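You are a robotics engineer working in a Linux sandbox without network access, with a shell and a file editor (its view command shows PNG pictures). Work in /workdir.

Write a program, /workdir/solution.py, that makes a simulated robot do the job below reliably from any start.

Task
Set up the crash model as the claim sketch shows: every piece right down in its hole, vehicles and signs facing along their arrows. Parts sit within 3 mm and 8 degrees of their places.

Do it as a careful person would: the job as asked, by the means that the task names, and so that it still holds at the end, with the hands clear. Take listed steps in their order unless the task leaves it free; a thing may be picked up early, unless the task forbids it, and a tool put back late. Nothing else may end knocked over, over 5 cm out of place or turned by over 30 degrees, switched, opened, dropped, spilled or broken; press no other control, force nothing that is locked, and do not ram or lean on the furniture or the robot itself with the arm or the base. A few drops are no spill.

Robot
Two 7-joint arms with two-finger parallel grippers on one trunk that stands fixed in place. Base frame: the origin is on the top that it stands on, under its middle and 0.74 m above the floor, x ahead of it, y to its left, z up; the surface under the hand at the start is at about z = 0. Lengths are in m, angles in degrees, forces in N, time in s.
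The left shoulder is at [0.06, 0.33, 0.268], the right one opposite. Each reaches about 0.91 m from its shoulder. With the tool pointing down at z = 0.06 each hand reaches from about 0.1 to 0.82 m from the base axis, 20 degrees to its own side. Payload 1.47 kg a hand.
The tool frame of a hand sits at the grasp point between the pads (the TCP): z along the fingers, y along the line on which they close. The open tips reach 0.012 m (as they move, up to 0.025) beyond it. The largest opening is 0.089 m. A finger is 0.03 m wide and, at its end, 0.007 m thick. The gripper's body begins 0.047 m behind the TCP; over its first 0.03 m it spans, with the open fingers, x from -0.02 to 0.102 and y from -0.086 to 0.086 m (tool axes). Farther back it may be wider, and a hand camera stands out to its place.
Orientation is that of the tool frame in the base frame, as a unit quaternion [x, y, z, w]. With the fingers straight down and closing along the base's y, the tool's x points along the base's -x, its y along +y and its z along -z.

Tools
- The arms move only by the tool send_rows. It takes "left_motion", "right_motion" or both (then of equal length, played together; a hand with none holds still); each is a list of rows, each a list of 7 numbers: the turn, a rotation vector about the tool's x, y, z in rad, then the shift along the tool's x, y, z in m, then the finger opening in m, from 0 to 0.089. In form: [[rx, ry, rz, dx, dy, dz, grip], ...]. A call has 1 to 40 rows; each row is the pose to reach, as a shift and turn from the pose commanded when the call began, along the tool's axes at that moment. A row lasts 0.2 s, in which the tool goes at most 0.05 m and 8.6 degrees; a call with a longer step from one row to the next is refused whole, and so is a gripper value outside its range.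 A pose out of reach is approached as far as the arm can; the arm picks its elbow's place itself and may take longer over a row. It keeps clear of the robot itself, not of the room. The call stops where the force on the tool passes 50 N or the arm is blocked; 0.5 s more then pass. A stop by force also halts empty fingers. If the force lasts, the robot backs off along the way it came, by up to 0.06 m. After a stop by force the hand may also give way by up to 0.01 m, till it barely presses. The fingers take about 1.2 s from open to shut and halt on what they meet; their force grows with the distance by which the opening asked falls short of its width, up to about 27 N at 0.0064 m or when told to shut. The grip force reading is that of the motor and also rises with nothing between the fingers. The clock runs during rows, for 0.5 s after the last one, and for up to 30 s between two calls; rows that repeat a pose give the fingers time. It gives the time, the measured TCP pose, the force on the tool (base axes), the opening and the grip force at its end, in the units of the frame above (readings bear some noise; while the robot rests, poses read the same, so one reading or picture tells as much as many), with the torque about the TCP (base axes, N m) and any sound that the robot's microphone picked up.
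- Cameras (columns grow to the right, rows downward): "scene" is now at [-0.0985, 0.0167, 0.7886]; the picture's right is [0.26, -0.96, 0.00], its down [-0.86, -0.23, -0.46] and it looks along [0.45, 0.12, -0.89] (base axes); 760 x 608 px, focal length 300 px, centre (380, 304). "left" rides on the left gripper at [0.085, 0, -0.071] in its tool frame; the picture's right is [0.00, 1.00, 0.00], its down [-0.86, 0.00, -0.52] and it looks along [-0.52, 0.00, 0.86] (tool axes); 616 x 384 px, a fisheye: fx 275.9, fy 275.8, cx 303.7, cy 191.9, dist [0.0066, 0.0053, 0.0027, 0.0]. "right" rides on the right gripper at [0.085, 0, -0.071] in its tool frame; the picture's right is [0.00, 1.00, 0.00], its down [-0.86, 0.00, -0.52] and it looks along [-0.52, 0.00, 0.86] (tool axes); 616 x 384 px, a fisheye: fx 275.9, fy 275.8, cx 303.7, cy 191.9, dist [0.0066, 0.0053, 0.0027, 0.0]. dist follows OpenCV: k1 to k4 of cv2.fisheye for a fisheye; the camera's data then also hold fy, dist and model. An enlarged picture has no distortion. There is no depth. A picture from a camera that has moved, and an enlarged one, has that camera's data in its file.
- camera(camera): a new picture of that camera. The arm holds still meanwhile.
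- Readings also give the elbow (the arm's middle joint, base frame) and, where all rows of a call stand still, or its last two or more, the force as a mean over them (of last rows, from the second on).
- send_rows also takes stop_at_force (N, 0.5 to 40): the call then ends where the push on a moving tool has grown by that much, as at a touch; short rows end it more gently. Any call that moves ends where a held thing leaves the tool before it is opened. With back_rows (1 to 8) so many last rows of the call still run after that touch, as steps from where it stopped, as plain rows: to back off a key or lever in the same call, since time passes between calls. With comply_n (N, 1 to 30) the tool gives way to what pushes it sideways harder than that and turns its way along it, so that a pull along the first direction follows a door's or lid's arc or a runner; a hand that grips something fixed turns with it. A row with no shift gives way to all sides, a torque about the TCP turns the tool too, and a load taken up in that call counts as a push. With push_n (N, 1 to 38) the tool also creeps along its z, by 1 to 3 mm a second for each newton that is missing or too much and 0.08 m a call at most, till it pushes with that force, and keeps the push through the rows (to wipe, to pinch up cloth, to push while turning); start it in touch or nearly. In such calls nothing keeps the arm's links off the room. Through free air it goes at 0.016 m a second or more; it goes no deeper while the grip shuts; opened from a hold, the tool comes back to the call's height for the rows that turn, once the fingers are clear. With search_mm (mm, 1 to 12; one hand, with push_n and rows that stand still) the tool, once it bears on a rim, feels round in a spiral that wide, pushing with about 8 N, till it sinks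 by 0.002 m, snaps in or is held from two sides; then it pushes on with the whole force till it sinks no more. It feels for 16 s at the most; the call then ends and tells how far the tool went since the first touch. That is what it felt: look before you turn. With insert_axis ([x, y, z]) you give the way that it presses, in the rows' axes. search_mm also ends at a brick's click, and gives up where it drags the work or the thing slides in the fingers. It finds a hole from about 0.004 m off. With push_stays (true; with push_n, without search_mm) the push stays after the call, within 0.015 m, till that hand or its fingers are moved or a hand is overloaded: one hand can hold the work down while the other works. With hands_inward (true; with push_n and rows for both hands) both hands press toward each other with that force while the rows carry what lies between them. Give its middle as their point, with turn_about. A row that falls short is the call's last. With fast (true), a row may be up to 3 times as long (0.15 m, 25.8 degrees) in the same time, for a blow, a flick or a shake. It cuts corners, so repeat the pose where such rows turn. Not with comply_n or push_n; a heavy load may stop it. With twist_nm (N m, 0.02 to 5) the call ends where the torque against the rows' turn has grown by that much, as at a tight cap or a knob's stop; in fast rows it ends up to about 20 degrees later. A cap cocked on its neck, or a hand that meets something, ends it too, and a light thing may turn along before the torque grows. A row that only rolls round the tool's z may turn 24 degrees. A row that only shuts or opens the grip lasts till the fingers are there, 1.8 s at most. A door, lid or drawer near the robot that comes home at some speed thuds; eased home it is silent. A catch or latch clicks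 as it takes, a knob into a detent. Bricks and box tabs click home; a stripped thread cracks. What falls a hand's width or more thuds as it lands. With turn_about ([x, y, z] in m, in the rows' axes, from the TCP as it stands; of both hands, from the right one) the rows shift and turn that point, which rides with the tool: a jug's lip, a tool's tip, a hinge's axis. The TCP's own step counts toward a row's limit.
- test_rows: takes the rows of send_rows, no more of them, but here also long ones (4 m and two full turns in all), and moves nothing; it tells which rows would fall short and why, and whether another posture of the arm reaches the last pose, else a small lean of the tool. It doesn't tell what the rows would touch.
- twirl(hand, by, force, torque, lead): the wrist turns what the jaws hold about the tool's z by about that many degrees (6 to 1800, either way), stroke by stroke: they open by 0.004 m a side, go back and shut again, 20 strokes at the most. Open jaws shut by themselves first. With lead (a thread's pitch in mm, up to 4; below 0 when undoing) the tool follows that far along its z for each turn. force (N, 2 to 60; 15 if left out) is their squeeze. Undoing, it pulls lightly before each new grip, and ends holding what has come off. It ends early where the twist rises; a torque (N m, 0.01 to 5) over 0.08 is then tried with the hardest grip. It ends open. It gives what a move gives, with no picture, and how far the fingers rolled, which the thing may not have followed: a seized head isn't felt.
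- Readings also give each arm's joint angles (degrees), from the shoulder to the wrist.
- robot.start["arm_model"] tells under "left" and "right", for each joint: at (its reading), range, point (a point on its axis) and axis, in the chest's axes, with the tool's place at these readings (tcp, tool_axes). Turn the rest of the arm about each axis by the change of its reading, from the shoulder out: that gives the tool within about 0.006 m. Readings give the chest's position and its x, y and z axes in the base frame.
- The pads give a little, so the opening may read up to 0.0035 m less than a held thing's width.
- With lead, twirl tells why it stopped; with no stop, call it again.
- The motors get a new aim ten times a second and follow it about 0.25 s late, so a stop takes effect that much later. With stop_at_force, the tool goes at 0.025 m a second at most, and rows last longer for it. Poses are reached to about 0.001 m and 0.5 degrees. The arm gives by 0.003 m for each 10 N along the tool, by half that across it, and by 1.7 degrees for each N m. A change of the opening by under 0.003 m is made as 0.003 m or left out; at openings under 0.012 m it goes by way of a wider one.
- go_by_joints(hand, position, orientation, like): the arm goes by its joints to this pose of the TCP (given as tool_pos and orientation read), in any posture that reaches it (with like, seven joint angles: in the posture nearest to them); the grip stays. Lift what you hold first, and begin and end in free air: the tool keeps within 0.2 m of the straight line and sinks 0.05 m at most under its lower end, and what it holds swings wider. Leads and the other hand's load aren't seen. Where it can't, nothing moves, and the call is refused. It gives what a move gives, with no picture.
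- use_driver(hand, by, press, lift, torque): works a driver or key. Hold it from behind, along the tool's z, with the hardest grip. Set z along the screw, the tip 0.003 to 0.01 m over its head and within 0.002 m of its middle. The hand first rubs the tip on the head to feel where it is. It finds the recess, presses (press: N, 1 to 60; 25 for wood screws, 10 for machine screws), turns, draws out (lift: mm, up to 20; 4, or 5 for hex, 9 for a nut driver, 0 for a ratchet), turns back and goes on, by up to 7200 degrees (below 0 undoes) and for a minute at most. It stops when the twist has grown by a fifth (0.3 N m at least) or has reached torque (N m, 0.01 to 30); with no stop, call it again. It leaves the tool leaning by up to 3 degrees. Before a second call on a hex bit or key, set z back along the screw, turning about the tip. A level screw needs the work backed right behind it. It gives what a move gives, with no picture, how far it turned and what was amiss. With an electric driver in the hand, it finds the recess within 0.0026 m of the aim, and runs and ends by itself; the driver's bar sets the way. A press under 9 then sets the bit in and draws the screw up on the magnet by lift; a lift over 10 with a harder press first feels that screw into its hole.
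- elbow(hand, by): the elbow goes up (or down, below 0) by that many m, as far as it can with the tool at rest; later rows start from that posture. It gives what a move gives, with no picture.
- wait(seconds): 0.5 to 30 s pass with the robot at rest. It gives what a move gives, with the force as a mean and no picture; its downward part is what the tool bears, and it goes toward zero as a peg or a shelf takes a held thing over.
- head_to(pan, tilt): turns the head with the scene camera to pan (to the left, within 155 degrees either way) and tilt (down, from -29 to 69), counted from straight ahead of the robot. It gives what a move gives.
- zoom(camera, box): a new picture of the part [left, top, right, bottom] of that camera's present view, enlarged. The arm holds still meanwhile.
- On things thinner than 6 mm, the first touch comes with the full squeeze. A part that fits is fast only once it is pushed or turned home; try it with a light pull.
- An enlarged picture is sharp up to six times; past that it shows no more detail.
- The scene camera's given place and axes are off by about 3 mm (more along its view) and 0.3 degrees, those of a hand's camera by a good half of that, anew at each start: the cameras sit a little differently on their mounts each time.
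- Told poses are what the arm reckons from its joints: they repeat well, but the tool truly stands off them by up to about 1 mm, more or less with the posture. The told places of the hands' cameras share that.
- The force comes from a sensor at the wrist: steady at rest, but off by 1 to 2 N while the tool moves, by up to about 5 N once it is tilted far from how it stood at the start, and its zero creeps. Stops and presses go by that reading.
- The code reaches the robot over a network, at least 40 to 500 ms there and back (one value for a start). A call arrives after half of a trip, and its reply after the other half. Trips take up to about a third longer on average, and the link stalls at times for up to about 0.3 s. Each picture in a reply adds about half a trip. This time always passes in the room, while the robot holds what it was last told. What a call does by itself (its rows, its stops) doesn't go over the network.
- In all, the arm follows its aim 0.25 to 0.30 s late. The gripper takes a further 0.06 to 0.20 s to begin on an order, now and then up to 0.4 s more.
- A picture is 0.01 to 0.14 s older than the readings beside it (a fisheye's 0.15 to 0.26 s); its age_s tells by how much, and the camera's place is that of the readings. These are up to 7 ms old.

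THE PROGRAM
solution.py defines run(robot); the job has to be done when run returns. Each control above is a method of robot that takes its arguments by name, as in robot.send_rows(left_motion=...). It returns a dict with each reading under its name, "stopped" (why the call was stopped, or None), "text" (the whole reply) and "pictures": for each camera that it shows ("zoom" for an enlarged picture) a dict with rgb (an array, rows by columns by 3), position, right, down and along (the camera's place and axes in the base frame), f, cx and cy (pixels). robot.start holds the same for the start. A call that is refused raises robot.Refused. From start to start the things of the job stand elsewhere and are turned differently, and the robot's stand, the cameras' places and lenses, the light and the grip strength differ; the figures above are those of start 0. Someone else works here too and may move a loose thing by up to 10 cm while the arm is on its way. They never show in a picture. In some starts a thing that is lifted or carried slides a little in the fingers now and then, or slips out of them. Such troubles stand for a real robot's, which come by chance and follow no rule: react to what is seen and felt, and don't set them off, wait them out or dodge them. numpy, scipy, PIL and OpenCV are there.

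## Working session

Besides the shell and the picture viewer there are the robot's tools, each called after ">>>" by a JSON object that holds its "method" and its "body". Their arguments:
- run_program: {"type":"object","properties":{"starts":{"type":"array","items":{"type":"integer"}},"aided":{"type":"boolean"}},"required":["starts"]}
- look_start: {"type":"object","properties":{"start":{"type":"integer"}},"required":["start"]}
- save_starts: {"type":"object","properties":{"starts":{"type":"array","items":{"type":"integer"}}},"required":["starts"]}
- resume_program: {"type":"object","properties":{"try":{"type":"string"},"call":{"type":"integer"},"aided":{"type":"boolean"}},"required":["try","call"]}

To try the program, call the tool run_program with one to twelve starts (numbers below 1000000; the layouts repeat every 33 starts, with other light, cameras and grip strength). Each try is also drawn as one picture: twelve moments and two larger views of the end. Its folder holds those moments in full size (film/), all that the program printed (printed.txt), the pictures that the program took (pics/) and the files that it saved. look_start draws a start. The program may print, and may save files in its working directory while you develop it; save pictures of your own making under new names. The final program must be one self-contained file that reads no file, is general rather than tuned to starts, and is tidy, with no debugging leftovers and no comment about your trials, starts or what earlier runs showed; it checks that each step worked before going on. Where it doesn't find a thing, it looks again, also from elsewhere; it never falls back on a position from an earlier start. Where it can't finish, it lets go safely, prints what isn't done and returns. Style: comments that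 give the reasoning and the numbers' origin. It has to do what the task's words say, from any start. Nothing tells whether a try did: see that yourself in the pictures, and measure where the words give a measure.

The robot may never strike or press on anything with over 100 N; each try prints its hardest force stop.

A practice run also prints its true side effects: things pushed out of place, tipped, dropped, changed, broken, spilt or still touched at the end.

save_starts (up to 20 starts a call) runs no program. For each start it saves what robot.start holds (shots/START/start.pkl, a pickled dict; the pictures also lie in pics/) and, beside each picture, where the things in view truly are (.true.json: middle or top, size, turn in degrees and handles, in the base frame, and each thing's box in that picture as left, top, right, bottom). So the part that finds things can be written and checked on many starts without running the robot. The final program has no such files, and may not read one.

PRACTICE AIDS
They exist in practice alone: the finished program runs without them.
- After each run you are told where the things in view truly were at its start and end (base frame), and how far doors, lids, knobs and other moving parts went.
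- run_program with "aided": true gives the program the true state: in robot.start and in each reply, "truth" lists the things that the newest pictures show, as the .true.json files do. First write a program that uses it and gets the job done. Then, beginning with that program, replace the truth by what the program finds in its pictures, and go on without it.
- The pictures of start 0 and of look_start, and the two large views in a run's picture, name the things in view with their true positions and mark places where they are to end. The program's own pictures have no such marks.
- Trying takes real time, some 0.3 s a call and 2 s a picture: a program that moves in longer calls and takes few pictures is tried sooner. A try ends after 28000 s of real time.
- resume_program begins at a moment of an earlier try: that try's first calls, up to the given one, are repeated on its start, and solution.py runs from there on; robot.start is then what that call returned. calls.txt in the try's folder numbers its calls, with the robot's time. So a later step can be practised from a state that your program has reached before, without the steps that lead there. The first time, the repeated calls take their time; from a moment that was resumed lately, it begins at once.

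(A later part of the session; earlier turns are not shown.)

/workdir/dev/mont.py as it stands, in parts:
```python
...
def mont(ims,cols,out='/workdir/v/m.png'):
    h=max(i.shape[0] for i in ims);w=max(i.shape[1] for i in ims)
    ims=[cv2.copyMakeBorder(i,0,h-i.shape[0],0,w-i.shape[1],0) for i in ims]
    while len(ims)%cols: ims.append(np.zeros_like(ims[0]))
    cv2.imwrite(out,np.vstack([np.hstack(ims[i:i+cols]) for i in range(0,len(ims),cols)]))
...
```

View /workdir/v/m.png

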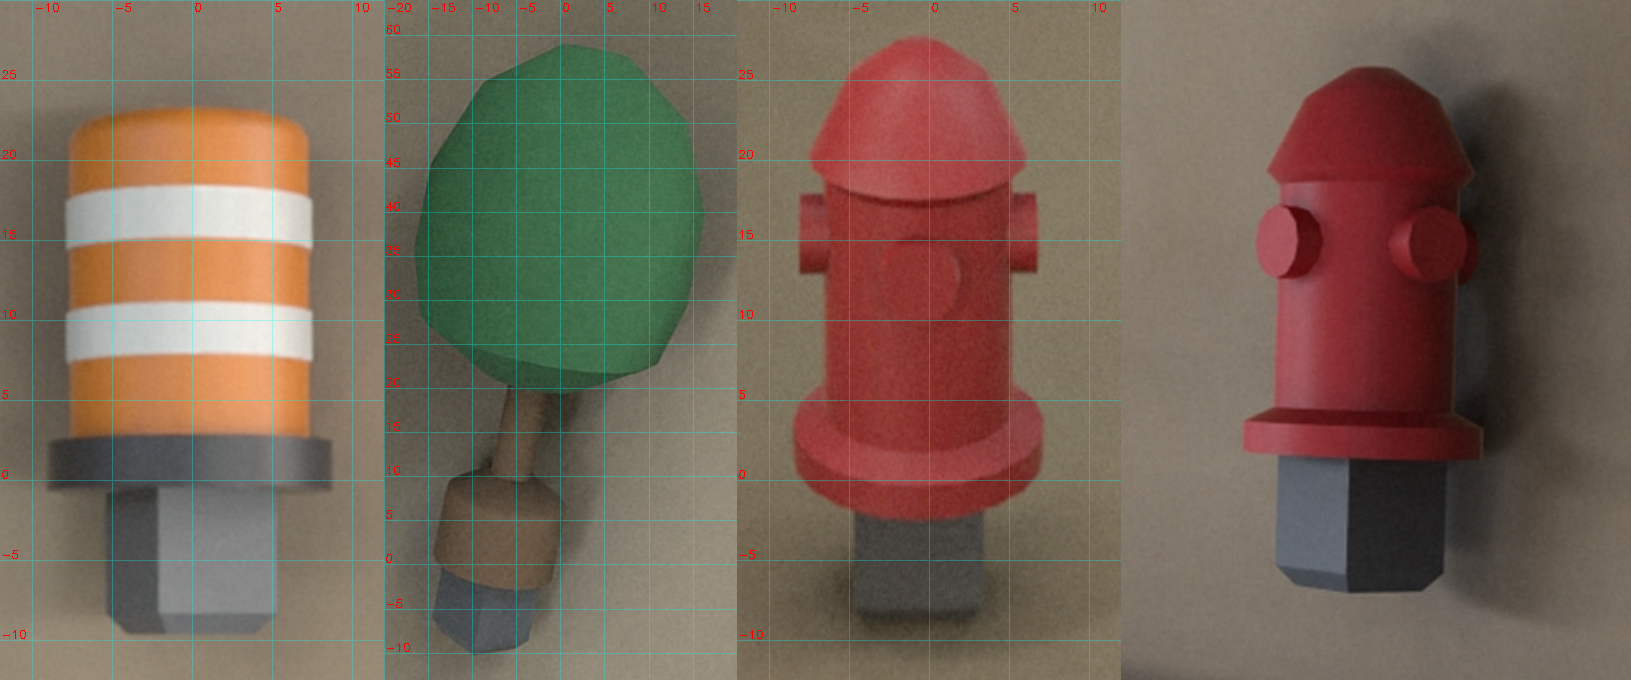

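View /workdir/v/m2.png

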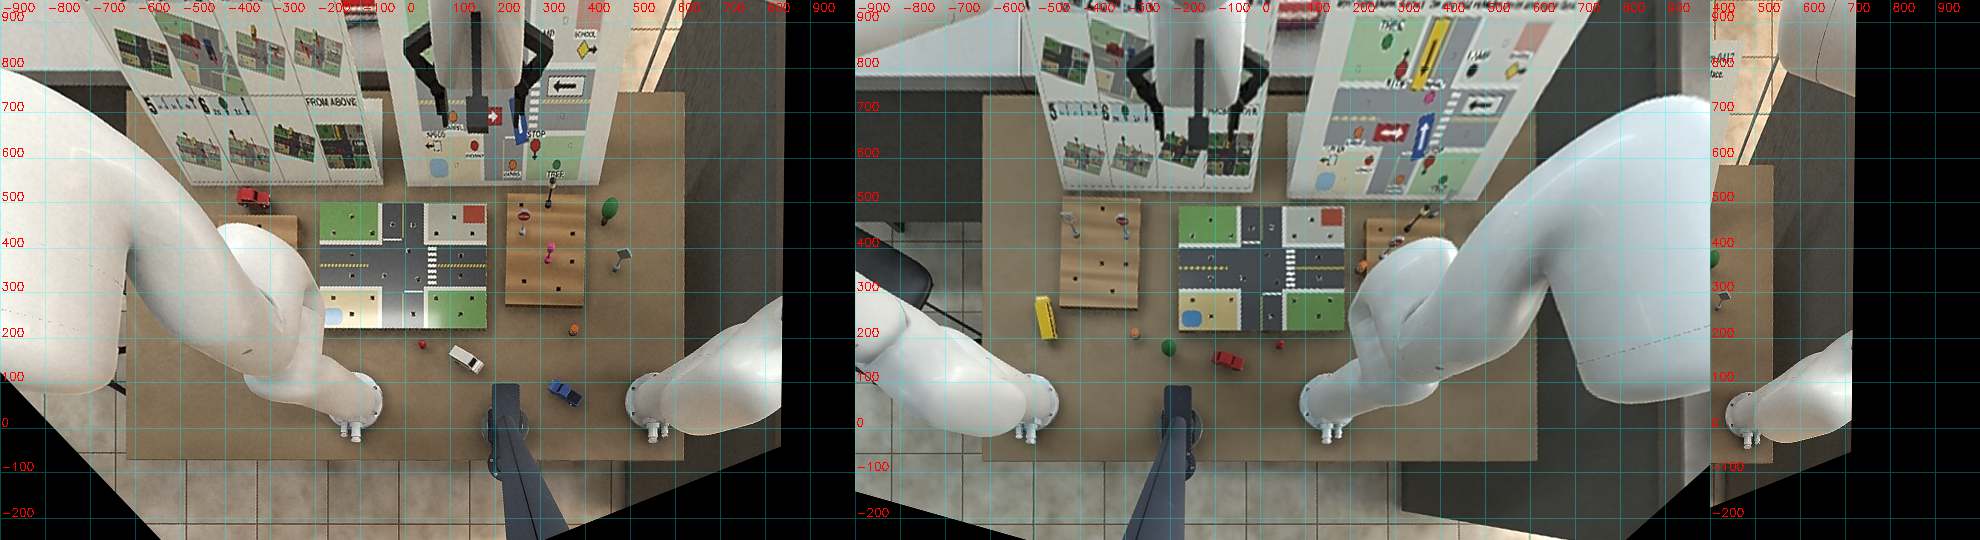

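```bash
cd /workdir && ls && ls dev && cat dev/kin0.py
```

```text
dev
pics
runs
shots
solution.py
start0
v
e1.py
e2.py
e3.py
e4.py
e5.py
kin0.py
metric.py
mont.py
import numpy as np, cv2, pickle, time
from scipy.spatial.transform import Rotation as Rot
np.set_printoptions(precision=4,suppress=True,linewidth=170)
SIDE={'left':1,'right':-1}
def rot(v): return cv2.Rodrigues(np.asarray(v,float).reshape(3,1))[0]
def rotvec(M): return Rot.from_matrix(M).as_rotvec()
def pose(Rm=np.eye(3),p=(0,0,0)):
    T=np.eye(4);T[:3,:3]=Rm;T[:3,3]=p;return T
def inv(T): return pose(T[:3,:3].T,-T[:3,:3].T@T[:3,3])
def unit(v): v=np.asarray(v,float); return v/np.linalg.norm(v)
def Rz(a): c,s=np.cos(a),np.sin(a); return np.array([[c,-s,0],[s,c,0],[0,0,1.]])
def Ry(a): c,s=np.cos(a),np.sin(a); return np.array([[c,0,s],[0,1.,0],[-s,0,c]])
def Rx(a): c,s=np.cos(a),np.sin(a); return np.array([[1.,0,0],[0,c,-s],[0,s,c]])
LO=np.radians([-175,-116,-175,-3,-175,-95,-175]);HI=np.radians([175,118,175,181,175,178,175])
UP=np.array([0.0525,0,0.293]);FORE=np.array([-0.0775,0,0.3425]);HAND=np.array([-0.076,0,0.2468])
def fk(hand,q):
    s=-SIDE[hand]; S=np.array([0.06,0.33*SIDE[hand],0.268])
    R3=Rz(s*q[0])@Ry(q[1])@Rz(s*q[2]); E=S+R3@UP
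    R4=R3@Ry(q[3]); W=E+R4@FORE
    R6=R4@Rz(s*q[4])@Ry(q[5]); P=W+R6@HAND
    return pose(R6@Rz(s*q[6]+np.pi),P),E,W
def wrap(a): return (a+np.pi)%(2*np.pi)-np.pi
def ik_all(hand,T,step=5):
    s=-SIDE[hand]; S=np.array([0.06,0.33*SIDE[hand],0.268]); out=[]
    a=np.hypot(UP[0],UP[2]);b=np.hypot(FORE[0],FORE[2]);off=np.arctan2(UP[0],UP[2])-np.arctan2(FORE[0],FORE[2])
    for q7 in np.radians(np.arange(-170,171,step)):
        R6=T[:3,:3]@Rz(-s*q7-np.pi); W=T[:3,3]-R6@HAND; d=W-S; L=np.linalg.norm(d)
        c=(L*L-a*a-b*b)/(2*a*b)
        if abs(c)>0.995: continue
        q4=np.arccos(c)+off
        w=UP+Ry(q4)@FORE; u=d/L; w=w/L; f=Ry(q4)[:,2]
        e2=np.array([0,1.,0]); e1=np.cross(e2,w); fa,fb=f@w,f@e1
        y6=R6[:,1]; m=y6-(y6@u)*u; mn=np.linalg.norm(m)
        if mn<1e-6: continue
        m/=mn; n=np.cross(u,m); c=-fa*(y6@u)/(fb*mn)
        if abs(c)>1: continue
        for sg in (1,-1):
            g1=c*m+sg*np.sqrt(1-c*c)*n; g2=np.cross(u,g1)
            R3=np.column_stack([g1,g2,u])@np.column_stack([e1,e2,w]).T
            M=(R3@Ry(q4)).T@R6
            q5=np.arctan2(-M[0,1],M[1,1]); q6=np.arctan2(-M[2,0],M[2,2])
            for k in (1,-1):
                q2=k*np.arccos(np.clip(R3[2,2],-1,1)); q1=np.arctan2(k*R3[1,2],k*R3[0,2]); q3=np.arctan2(k*R3[2,1],-k*R3[2,0])
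                q=np.array([s*q1,q2,s*q3,q4,s*q5,q6,q7])
                if np.all(q>LO+0.05) and np.all(q<HI-0.05): out.append(q)
    return np.array(out).reshape(-1,7)
CAM=pose(np.column_stack([[0,1,0],unit([-0.8549,0,-0.5187]),unit([-0.5187,0,0.8549])]),[0.085,0,-0.0705])
def down(yaw): return Rz(yaw)@np.diag([1.,-1,-1])
def view_pose(target,dist,az,el):
    """camera stands at azimuth az, elevation el from target"""
    d=np.array([np.cos(el)*np.cos(az),np.cos(el)*np.sin(az),np.sin(el)])
    z=-d; x=np.array([np.sin(az),-np.cos(az),0]); y=np.cross(z,x)
    return pose(np.column_stack([x,y,z]),np.array(target)+dist*d)@inv(CAM)
class Bot:
    def __init__(s,robot): s.r=robot; s.st=dict(robot.start); s.grip={'left':0.089,'right':0.089}; s.log=[]
    def call(s,name,**k):
        r=getattr(s.r,name)(**k); s.st.update(r); return r
    def T(s,h): return pose(Rot.from_quat(s.st[h+'_orientation']).as_matrix(),s.st[h+'_tool_pos'])
    def q(s,h): return np.radians(s.st[h+'_joint angles'])
    def best(s,h,T):
        Q=ik_all(h,T)
        if not len(Q): return None
        c=[-3*fk(h,q)[1][2]+0.05*np.abs(q-s.q(h)).sum()+0.1*abs(q[2]) for q in Q]
        return Q[int(np.argmin(c))]
    def joints(s,h,T,q=None):
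        if q is None: q=s.best(h,T)
        return s.call('go_by_joints',hand=h,position=T[:3,3].tolist(),orientation=Rot.from_matrix(T[:3,:3]).as_quat().tolist(),like=np.degrees(q).tolist())
    def rows(s,h,T,grip=None,step=0.04,hold=0):
        if grip is not None: s.grip[h]=grip
        D=inv(s.T(h))@T; rv=rotvec(D[:3,:3]); n=int(max(1,np.ceil(np.linalg.norm(D[:3,3])/step),np.ceil(np.degrees(np.linalg.norm(rv))/8)))
        return [list(rv*min(1,(i+1)/n))+list(D[:3,3]*min(1,(i+1)/n))+[s.grip[h]] for i in range(n+hold)]
    def line(s,h,T,grip=None,step=0.04,hold=0,**k):
        return s.call('send_rows',**{h+'_motion':s.rows(h,T,grip,step,hold)},**k)
    def project(s,h,P):
        C=s.T(h)@CAM; d=C[:3,:3].T@(np.array(P)-C[:3,3]); r=np.hypot(d[0],d[1]); th=np.arctan2(r,d[2])
        p=s.r.start['pictures'][h]; return np.array([p['cx'],p['cy']])+p['f']*th*d[:2]/max(r,1e-9)
    def zoom(s,h,P,k,tag=''):
        u,v=s.project(h,P); w,hh=308/k,192/k
        r=s.call('zoom',camera=h,box=[int(max(0,u-w)),int(max(0,v-hh)),int(min(616,u+w)),int(min(384,v+hh))])
        s.log.append(dict(tag=tag,hand=h,T=s.T(h),pic=r['pictures']['zoom'],truth=r.get('truth'),gap=s.st[h+'_finger_gap'],Ts={a:s.T(a) for a in SIDE}))
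        return r
    def save(s): pickle.dump(s.log,open('log.pkl','wb'))
```

```bash
cd /workdir && cat dev/metric.py dev/mont.py && ls shots/0 shots/0/pics && cat shots/0/pics/*scene*.true.json | head -c 3500
```

```text
import numpy as np, cv2
def proj(p,P):
    d=np.asarray(P)-p['position']; z=d@p['along']
    return np.stack([p['cx']+p['f']*(d@p['right'])/z,p['cy']+p['f']*(d@p['down'])/z],-1)
def plane(p,o,ex,ey,xr,yr,s,grid=10,bright=1.0):
    """xr, yr in mm; ey is up in the picture"""
    xs=np.arange(xr[0]*s,xr[1]*s)/s; ys=np.arange(yr[1]*s,yr[0]*s,-1)/s
    P=np.asarray(o)+xs[None,:,None]*1e-3*np.asarray(ex)+ys[:,None,None]*1e-3*np.asarray(ey)
    uv=proj(p,P).astype(np.float32)-0.5
    im=cv2.remap(p['rgb'][:,:,::-1].copy(),uv[...,0],uv[...,1],cv2.INTER_CUBIC)
    im=(255*(im/255.)**(1/bright)).astype(np.uint8)
    if grid:
        ov=im.copy()
        for x in range(int(np.ceil(xr[0]/grid))*grid,int(xr[1])+1,grid):
            u=int(round((x-xr[0])*s)); cv2.line(ov,(u,0),(u,im.shape[0]),(255,255,0),1); cv2.putText(im,str(x),(u+2,11),0,0.38,(0,0,255),1);cv2.putText(ov,str(x),(u+2,11),0,0.38,(0,0,255),1)
        for y in range(int(np.ceil(yr[0]/grid))*grid,int(yr[1])+1,grid):
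            v=int(round((yr[1]-y)*s)); cv2.line(ov,(0,v),(im.shape[1],v),(255,255,0),1); cv2.putText(im,str(y),(1,v-2),0,0.38,(0,0,255),1);cv2.putText(ov,str(y),(1,v-2),0,0.38,(0,0,255),1)
        im=cv2.addWeighted(im,0.7,ov,0.3,0)
    return im
import sys,pickle,cv2,numpy as np
def mont(ims,cols,out='/workdir/v/m.png'):
    h=max(i.shape[0] for i in ims);w=max(i.shape[1] for i in ims)
    ims=[cv2.copyMakeBorder(i,0,h-i.shape[0],0,w-i.shape[1],0) for i in ims]
    while len(ims)%cols: ims.append(np.zeros_like(ims[0]))
    cv2.imwrite(out,np.vstack([np.hstack(ims[i:i+cols]) for i in range(0,len(ims),cols)]))
if __name__=='__main__':
    L=pickle.load(open(sys.argv[1]+'/log.pkl','rb'))
    a=int(sys.argv[2]);b=int(sys.argv[3])
    mont([l['pic']['rgb'][::-1,::-1,::-1].copy() for l in L[a:b]],int(sys.argv[4]) if len(sys.argv)>4 else 3)
shots/0:
pics
start.pkl

shots/0/pics:
000_left.json
000_left.png
000_left.true.json
000_right.json
000_right.png
000_right.true.json
000_scene.json
000_scene.png
000_scene.true.json
{"time_s": 0.0, "things": [{"name": "model pickup", "centre": [0.224, -0.329, 0.018], "size": [0.074, 0.028, 0.036], "yaw": -170.0, "tilt": 0, "foot_top_z": [0.0, 0.036], "box": [530, 351, 547, 380]}, {"name": "model car", "centre": [0.082, 0.164, 0.016], "size": [0.068, 0.028, 0.032], "yaw": -158.0, "tilt": 0, "foot_top_z": [0.0, 0.032], "box": [337, 355, 349, 383]}, {"name": "model bus", "centre": [0.453, 0.381, 0.023], "size": [0.088, 0.028, 0.043], "yaw": 13.0, "tilt": 17, "foot_top_z": [-0.011, 0.056], "box": [308, 232, 321, 252]}, {"name": "model van", "centre": [0.353, -0.333, 0.019], "size": [0.072, 0.028, 0.039], "yaw": -89.0, "tilt": 20, "foot_top_z": [-0.011, 0.05], "box": [527, 315, 556, 329]}, {"name": "model barrel", "centre": [0.161, 0.576, 0.016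], "size": [0.018, 0.018, 0.032], "yaw": -118.0, "tilt": 0, "foot_top_z": [0.0, 0.032]}, {"name": "model barrel", "centre": [0.176, -0.159, 0.016], "size": [0.018, 0.018, 0.032], "yaw": -60.0, "tilt": 0, "foot_top_z": [0.0, 0.032], "box": [467, 362, 476, 370]}, {"name": "impact marker", "centre": [0.315, -0.2, 0.04], "size": [0.014, 0.014, 0.062], "yaw": -90.0, "tilt": 0, "foot_top_z": [0.009, 0.071], "box": [490, 313, 501, 325]}, {"name": "stop sign", "centre": [0.375, -0.143, 0.046], "size": [0.027, 0.014, 0.074], "yaw": -90.0, "tilt": 0, "foot_top_z": [0.009, 0.083], "box": [472, 288, 485, 302]}, {"name": "stop sign", "centre": [0.345, 0.361, 0.046], "size": [0.027, 0.014, 0.074], "yaw": -97.0, "tilt": 0, "foot_top_z": [0.009, 0.083], "box": [300, 257, 311, 273]}, {"name": "speed limit sign", "centre": [0.358, 0.471, 0.046], "size": [0.022, 0.014, 0.074], "yaw": -97.0, "tilt": 0, "foot_top_z": [0.009, 0.083], "box": [268, 246, 280, 262]}, {"name": "school sign", "centre": [0.484, -0.238, 0.039], "size": [0.034, 0.014, 0.078], "yaw": -153.0, "tilt": 0, "foot_top_z": [0.0, 0.078], "box": [506, 264, 519, 281]}, {"name": "model street lamp", "centre": [0.435, -0.198, 0.05], "size": [0.014, 0.014, 0.081], "yaw": -90.0, "tilt": 0, "foot_top_z": [0.009, 0.09], "box": [493, 273, 506, 289]}, {"name": "model tree", "centre": [0.431, -0.338, 0.035], "size": [0.032, 0.032, 0.069], "yaw": -89.0, "tilt": 0, "foot_top_z": [0.0, 0.069], "box": [539, 288, 556, 303]}, {"name": "model tree", "centre": [0.46, 0.336, 0.035], "size": [0.032, 0.032, 0.069], "yaw": 63.0, "tilt": 0, "foot_top_z": [0.0, 0.069], "box": [323, 232, 333, 248]}, {"name": "model piece holder", "centre": [0.34, -0.195, 0.009], "size": [0.17, 0.24, 0.018], "yaw": -90.0, "tilt": 0, "foot_top_z": [0.0, 0.018], "box": [454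, 274, 523, 364]}, {"name": "claim sketch", "centre": [0.621, -0.105, 0.133], "size": [0.42, 0.193, 0.265], "yaw": -90.0, "tilt": 0, "foot_top_z": [0.0, 0.265], "box": [403, 144, 551, 274]}]}
```

View /workdir/start0/pics/000_scene.png

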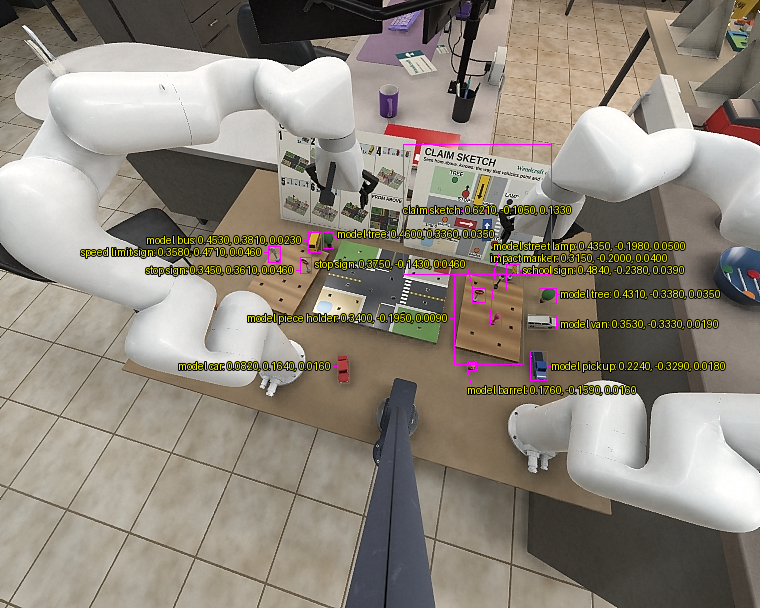

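```bash
cd /workdir && python -c "
import pickle,glob
for d in sorted(glob.glob('runs/00[5-9]*')):
    try: L=pickle.load(open(d+'/log.pkl','rb'))
    except Exception as e: print(d,'-'); continue
    print(d,len(L),[l['tag'] for l in L])
" && python dev/mont.py runs/007_start3 0 12 4 && python -c "
import cv2
a=cv2.imread('/workdir/v/m.png');print(a.shape);cv2.imwrite('/workdir/v/m.png',cv2.resize(a,None,fx=0.6,fy=0.6,interpolation=cv2.INTER_AREA))"
```

```text
runs/005_start0 10 ['van', 'van', 'tree', 'school', 'school', 'barrel', 'barrel', 'car', 'hole', 'hole']
runs/006_start0 -
runs/006_start1 -
runs/006_start2 -
runs/006_start3 -
runs/006_start4 -
runs/006_start5 -
runs/007_start0 15 ['board', 'board', 'board', 'hole', 'hole', 'hole', 'sketch', 'sketch', 'sketch', 'sketch', 'sketch', 'leaflet', 'leaflet', 'leaflet', 'leaflet']
runs/007_start1 13 ['impact marker', 'impact marker', 'impact marker', 'stop sign', 'stop sign', 'stop sign', 'model street lamp', 'model street lamp', 'model street lamp', 'speed limit sign', 'speed limit sign', 'speed limit sign', 'speed limit sign']
runs/007_start13 10 ['model pickup', 'model pickup', 'model pickup', 'model pickup', 'model pickup', 'model pickup', 'model car', 'model car', 'model car', 'model car']
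runs/007_start2 17 ['grip', 'grip', 'own', 'grip', 'own', 'grip', 'own', 'grip', 'own', 'grip', 'own', 'grip', 'grip', 'grip', 'grip', 'grip', 'grip']
runs/007_start27 8 ['model hydrant', 'model hydrant', 'model tree', 'model tree', 'model tree', 'model tree', 'school sign', 'school sign']
runs/007_start3 11 ['model van', 'model van', 'model van', 'model van', 'model van', 'model pickup', 'model pickup', 'model pickup', 'model barrel', 'model barrel', 'model barrel']
runs/007_start4 10 ['model bus', 'model bus', 'model bus', 'model bus', 'model bus', 'model bus', 'model hydrant', 'model hydrant', 'model hydrant', 'model hydrant']
runs/008_start0 13 ['held', 'after', 'after', 'after', 'after', 'after', 'after', 'after', 'after', 'after', 'after', 'after', 'after']
runs/008_start16 9 ['held', 'after', 'after', 'after', 'after', 'after', 'after', 'after', 'after']
runs/008_start19 8 ['held', 'after', 'after', 'after', 'after', 'after', 'after', 'after']
runs/008_start6 7 ['held', 'after', 'after', 'after', 'after', 'after', 'after']
runs/009_start0 -
(1848, 2464, 3)
```

View /workdir/v/m.png

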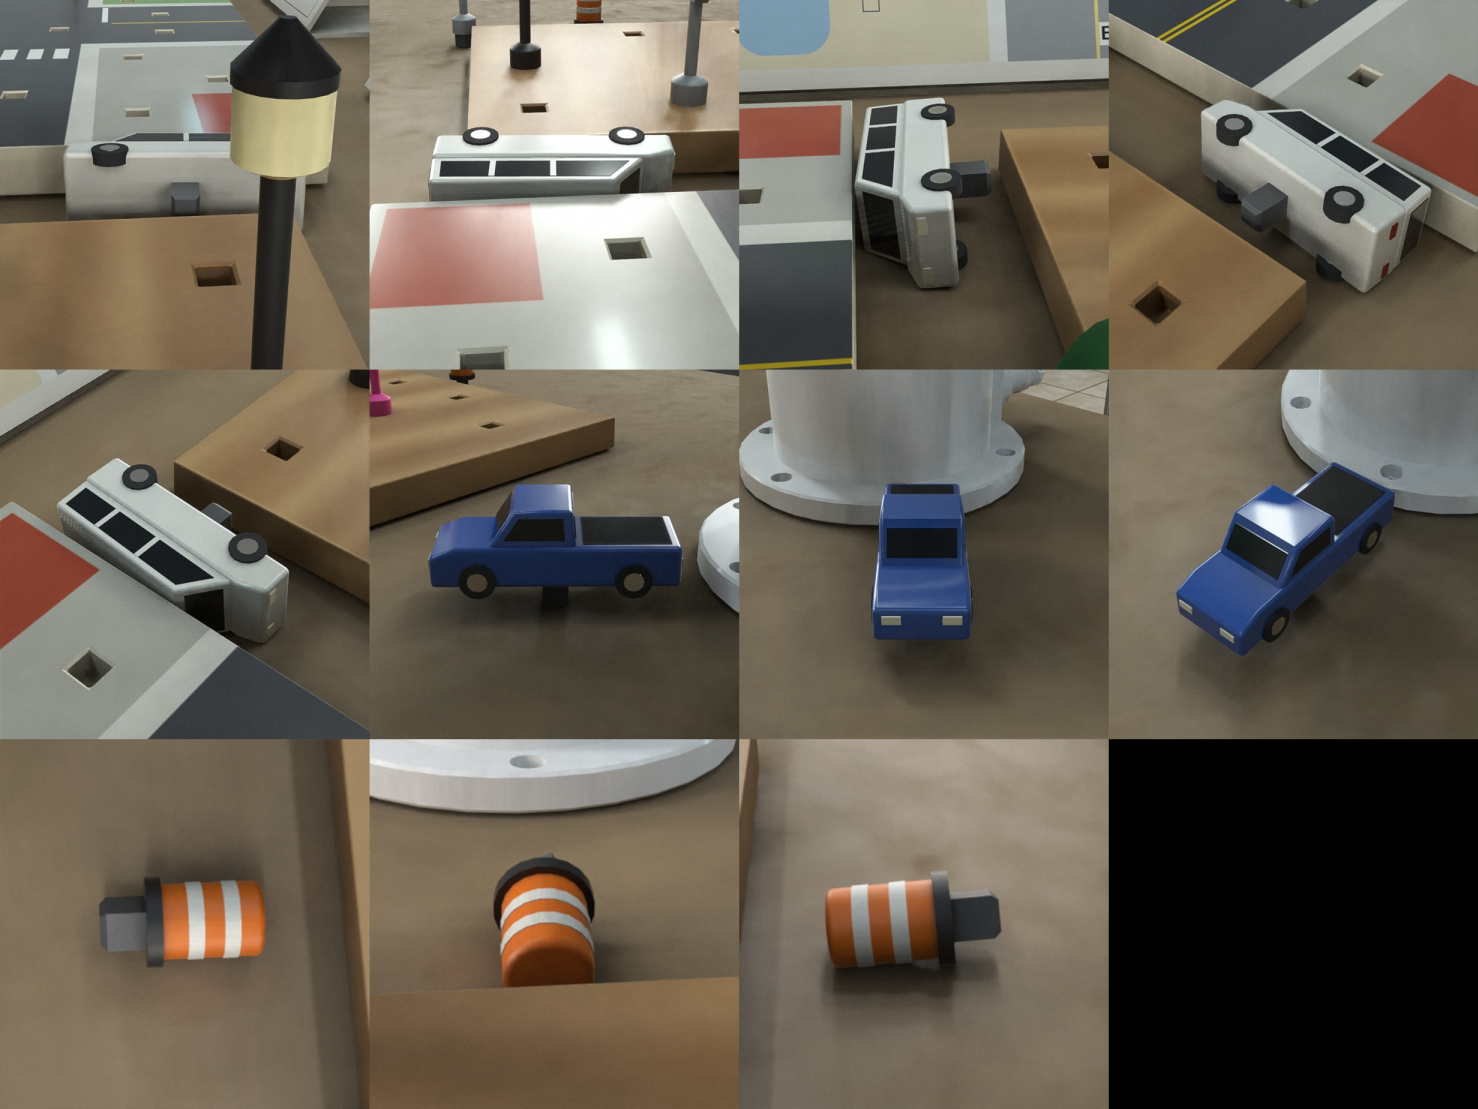

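View /workdir/runs/004_start0/pics/006_zoom.png

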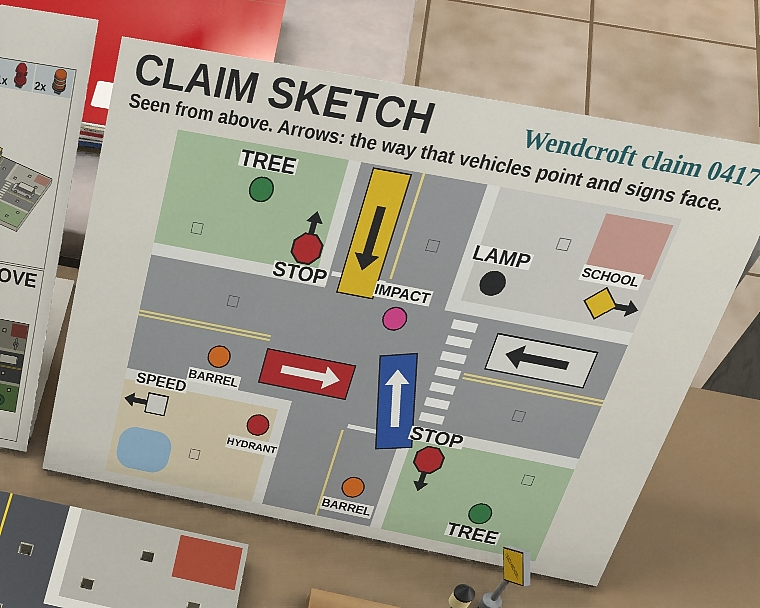

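```bash
mkdir -p /workdir/src && cd /workdir/src && cat > a_geom.py <<'EOF'
"""Sets up the crash model as the claim sketch shows it.

Every thing of the job is known by its shape, as a union of coloured convex solids. A thing is
found by its colours and then measured by its edges. The sketch is read for the hole and the
heading of each piece. Each piece is then looked at closely, taken with a grip that also suits
its hole, measured in the fingers together with the board, eased in, and checked.

Lengths are in m and angles in rad, except in the shapes, which are in mm.
"""
from functools import cached_property, lru_cache
from itertools import product

import cv2
import numpy as np
from scipy.ndimage import gaussian_filter
from scipy.optimize import linear_sum_assignment
from scipy.spatial import ConvexHull
from scipy.spatial.transform import Rotation

cv2.setNumThreads(1)

MM = 0.001
DEG = np.pi / 180
X, Y, Z = np.eye(3)


# ---------------------------------------------------------------- poses

def turn(vector):
    """Rotation matrix of a rotation vector (or of many)."""
    return Rotation.from_rotvec(vector).as_matrix()


def turn_of(matrix):
    """Rotation vector of a rotation matrix (or of many)."""
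    return Rotation.from_matrix(matrix).as_rotvec()


def pose(rotation=np.eye(3), position=(0, 0, 0)):
    """4 x 4 pose; stacks of rotations or positions give a stack of poses."""
    rotation, position = np.asarray(rotation, float), np.asarray(position, float)
    T = np.zeros(np.broadcast_shapes(rotation.shape[:-2], position.shape[:-1]) + (4, 4))
    T[..., :3, :3], T[..., :3, 3], T[..., 3, 3] = rotation, position, 1
    return T


def inverse(T):
    back = np.swapaxes(T[..., :3, :3], -1, -2)
    return pose(back, -(back @ T[..., :3, 3:])[..., 0])


def carry(T, points):
    """Points given in the frame T, in the frame that T is given in."""
    points = np.asarray(points, float)
    shift = T[..., :3, 3] if points.ndim == 1 else T[..., None, :3, 3]
    return points @ np.swapaxes(T[..., :3, :3], -1, -2) + shift


def shifted(T, shift):
    return pose(T[..., :3, :3], T[..., :3, 3] + shift)


def nudged(T, step, centre):
    """T turned by step[3:] about the point `centre`, then shifted by step[:3]."""
    R = turn(step[..., 3:])
    return pose(R @ T[:3, :3], R @ (T[:3, 3] - centre) + centre + step[..., :3])


def norm(v):
    return np.linalg.norm(v, axis=-1)


def unit(v):
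    v = np.asarray(v, float)
    return v / np.maximum(norm(v), 1e-12)[..., None]


def angle_between(A, B):
    """Angle of the turn from pose (or rotation) A to B."""
    trace = (A[..., :3, :3] * B[..., :3, :3]).sum((-1, -2))
    return np.arccos(np.clip((trace - 1) / 2, -1, 1))


def yaw_of(T):
    return np.arctan2(T[1, 0], T[0, 0])


def frame_along(z):
    """Some rotation whose z axis is z."""
    x = unit(np.cross(X if abs(z[0]) < 0.9 else Y, z))
    return np.column_stack([x, np.cross(z, x), z])


def sphere(count):
    """Evenly spread directions (a Fibonacci spiral)."""
    k = np.arange(count) + 0.5
    z, around = 1 - 2 * k / count, k * np.pi * (3 - 5 ** 0.5)
    return np.column_stack([np.sqrt(1 - z * z) * np.cos(around), np.sqrt(1 - z * z) * np.sin(around), z])


def grid(*axes):
    return np.stack(np.meshgrid(*axes, indexing="ij"), -1).reshape(-1, len(axes))


# ---------------------------------------------------------------- shapes

DIRECTIONS = sphere(200)


class Solid:
    """The convex hull of some points (mm), in one colour."""

    def __init__(self, colour, points):
        self.colour = COLOUR_INDEX[colour]
        self.hull = ConvexHull(np.asarray(points, float) * MM)
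        self.corners = self.hull.points[self.hull.vertices]
        _, distinct = np.unique(np.round(self.hull.equations, 5) + 0.0, axis=0, return_index=True)
        self.planes = self.hull.equations[distinct].astype(np.float32)

    def enter(self, origin, rays):
        """How far along each ray the solid is entered; inf where it is missed."""
        normals = self.planes[:, :3]
        outside = normals @ np.atleast_2d(origin).astype(np.float32).T + self.planes[:, 3:]
        closing = -normals @ np.atleast_2d(rays).astype(np.float32).T
        closing[np.abs(closing) < 1e-9] = -1e-9
        t = outside / closing
        near = np.where(closing > 0, t, 0).max(0)
        far = np.where(closing < 0, t, np.inf).min(0)
        return np.where(near < far, near, np.inf)

    def edge_points(self, pitch):
        """Rows of: point on an edge, the edge's direction, the normals of its two faces."""
        hull, rows = self.hull, []
        normals = hull.equations[:, :3]
        for face, k in product(range(len(normals)), range(3)):
            other = hull.neighbors[face, k]
            if other > face and normals[face] @ normals[other] < 0.99999:
                a, b = hull.points[np.delete(hull.simplices[face], k)]
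                count = int(norm(b - a) / pitch + 0.6)
                rest = [*unit(b - a), *normals[face], *normals[other]]
                rows += [[*(a + (b - a) * (i + 0.5) / count), *rest] for i in range(count)]
        return np.array(rows).reshape(-1, 12)


class Shape:
    """A rigid thing: a list of (colour, points), and the spacing (mm) at which edges are read."""

    def __init__(self, parts, pitch=1.0):
        self.solids = [Solid(*part) for part in parts]
        self.pitch = pitch * MM
        self.colours = np.array([solid.colour for solid in self.solids] + [UNKNOWN])
        corners = np.vstack([solid.corners for solid in self.solids])
        self.corners = corners[ConvexHull(corners).vertices]
        self.centre = (corners.min(0) + corners.max(0)) / 2
        self.radius = norm(self.corners - self.centre).max()
        self.aspects = {}

    def cast(self, origin, rays):
        """Distance to the first solid along each ray, and its index (-1: none)."""
        t = np.array([solid.enter(origin, rays) for solid in self.solids])
        nearest = t.min(0)
        return nearest, np.where(np.isfinite(nearest), t.argmin(0), -1)

    @cached_property
    def edges(self):
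        rows = [solid.edge_points(self.pitch) for solid in self.solids]
        return np.vstack(rows), np.repeat(np.arange(len(rows)), [len(r) for r in rows])

    def aspect(self, index, count=120):
        """What shows from DIRECTIONS[index]: evenly spread points, their colours, the whole area."""
        if index not in self.aspects:
            frame = frame_along(DIRECTIONS[index])
            flat = self.corners @ frame
            low, high = flat.min(0), flat.max(0)
            k = np.arange(5 * count)[:, None]
            spread = (0.5 + k * [0.7548777, 0.5698403]) % 1        # the R2 low-discrepancy sequence
            start = np.column_stack([low[:2] + spread * (high - low)[:2], np.full(len(k), high[2] + MM)]) @ frame.T
            t, which = self.cast(start, -DIRECTIONS[index])
            hits = np.flatnonzero(which >= 0)
            area = np.prod((high - low)[:2]) * len(hits) / len(k)
            hits = np.resize(hits, count)
            self.aspects[index] = start[hits] - t[hits, None] * DIRECTIONS[index], self.colours[which[hits]], area
        return self.aspects[index]


def box(xs, ys, zs):
    return grid(xs, ys, zs)


def prism(outline, ys):
    """An outline in x and z, drawn out along y."""
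    return np.array([(x, y, z) for x, z in outline for y in ys], float)


def lathe(*rings, sides=20):
    """A round part about z from (radius, height) pairs."""
    around = (np.arange(sides) + 0.5) * 2 * np.pi / sides
    return np.array([(r * np.cos(a), r * np.sin(a), z) for r, z in rings for a in around])


def bevelled(points, by):
    low, high = points.min(0), points.max(0)
    core = (low + high) / 2 + (points - (low + high) / 2) * (1 - 2 * by / (high - low))
    return np.vstack([core + sign * by * axis for axis in (X, Y, Z) for sign in (1, -1)])
EOF
cd /workdir && python - <<'EOF'
import pickle,cv2,numpy as np,sys
sys.path.insert(0,'dev')
from mont import mont
ims=[]
for d,idx in [('005_start0',[2,3,7]),('007_start27',[0,2,3,6]),('007_start4',[0,3,6]),('007_start1',[3,9])]:
    L=pickle.load(open('runs/%s/log.pkl'%d,'rb'))
    for i in idx: ims.append(cv2.resize(L[i]['pic']['rgb'][::-1,::-1,::-1].copy(),(400,400),interpolation=cv2.INTER_AREA))
mont(ims,4)
print(L[0].keys(),L[0]['pic'].keys(),L[0].get('thing'))
EOF
```

```text
dict_keys(['tag', 'hand', 'T', 'pic', 'truth', 'gap', 'Ts', 'thing']) dict_keys(['position', 'right', 'down', 'along', 'f', 'cx', 'cy', 'age_s', 'rgb']) {'name': 'impact marker', 'centre': [0.322, -0.194, 0.04], 'size': [0.014, 0.014, 0.062], 'yaw': -88.0, 'tilt': 0, 'foot_top_z': [0.009, 0.071]}
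```

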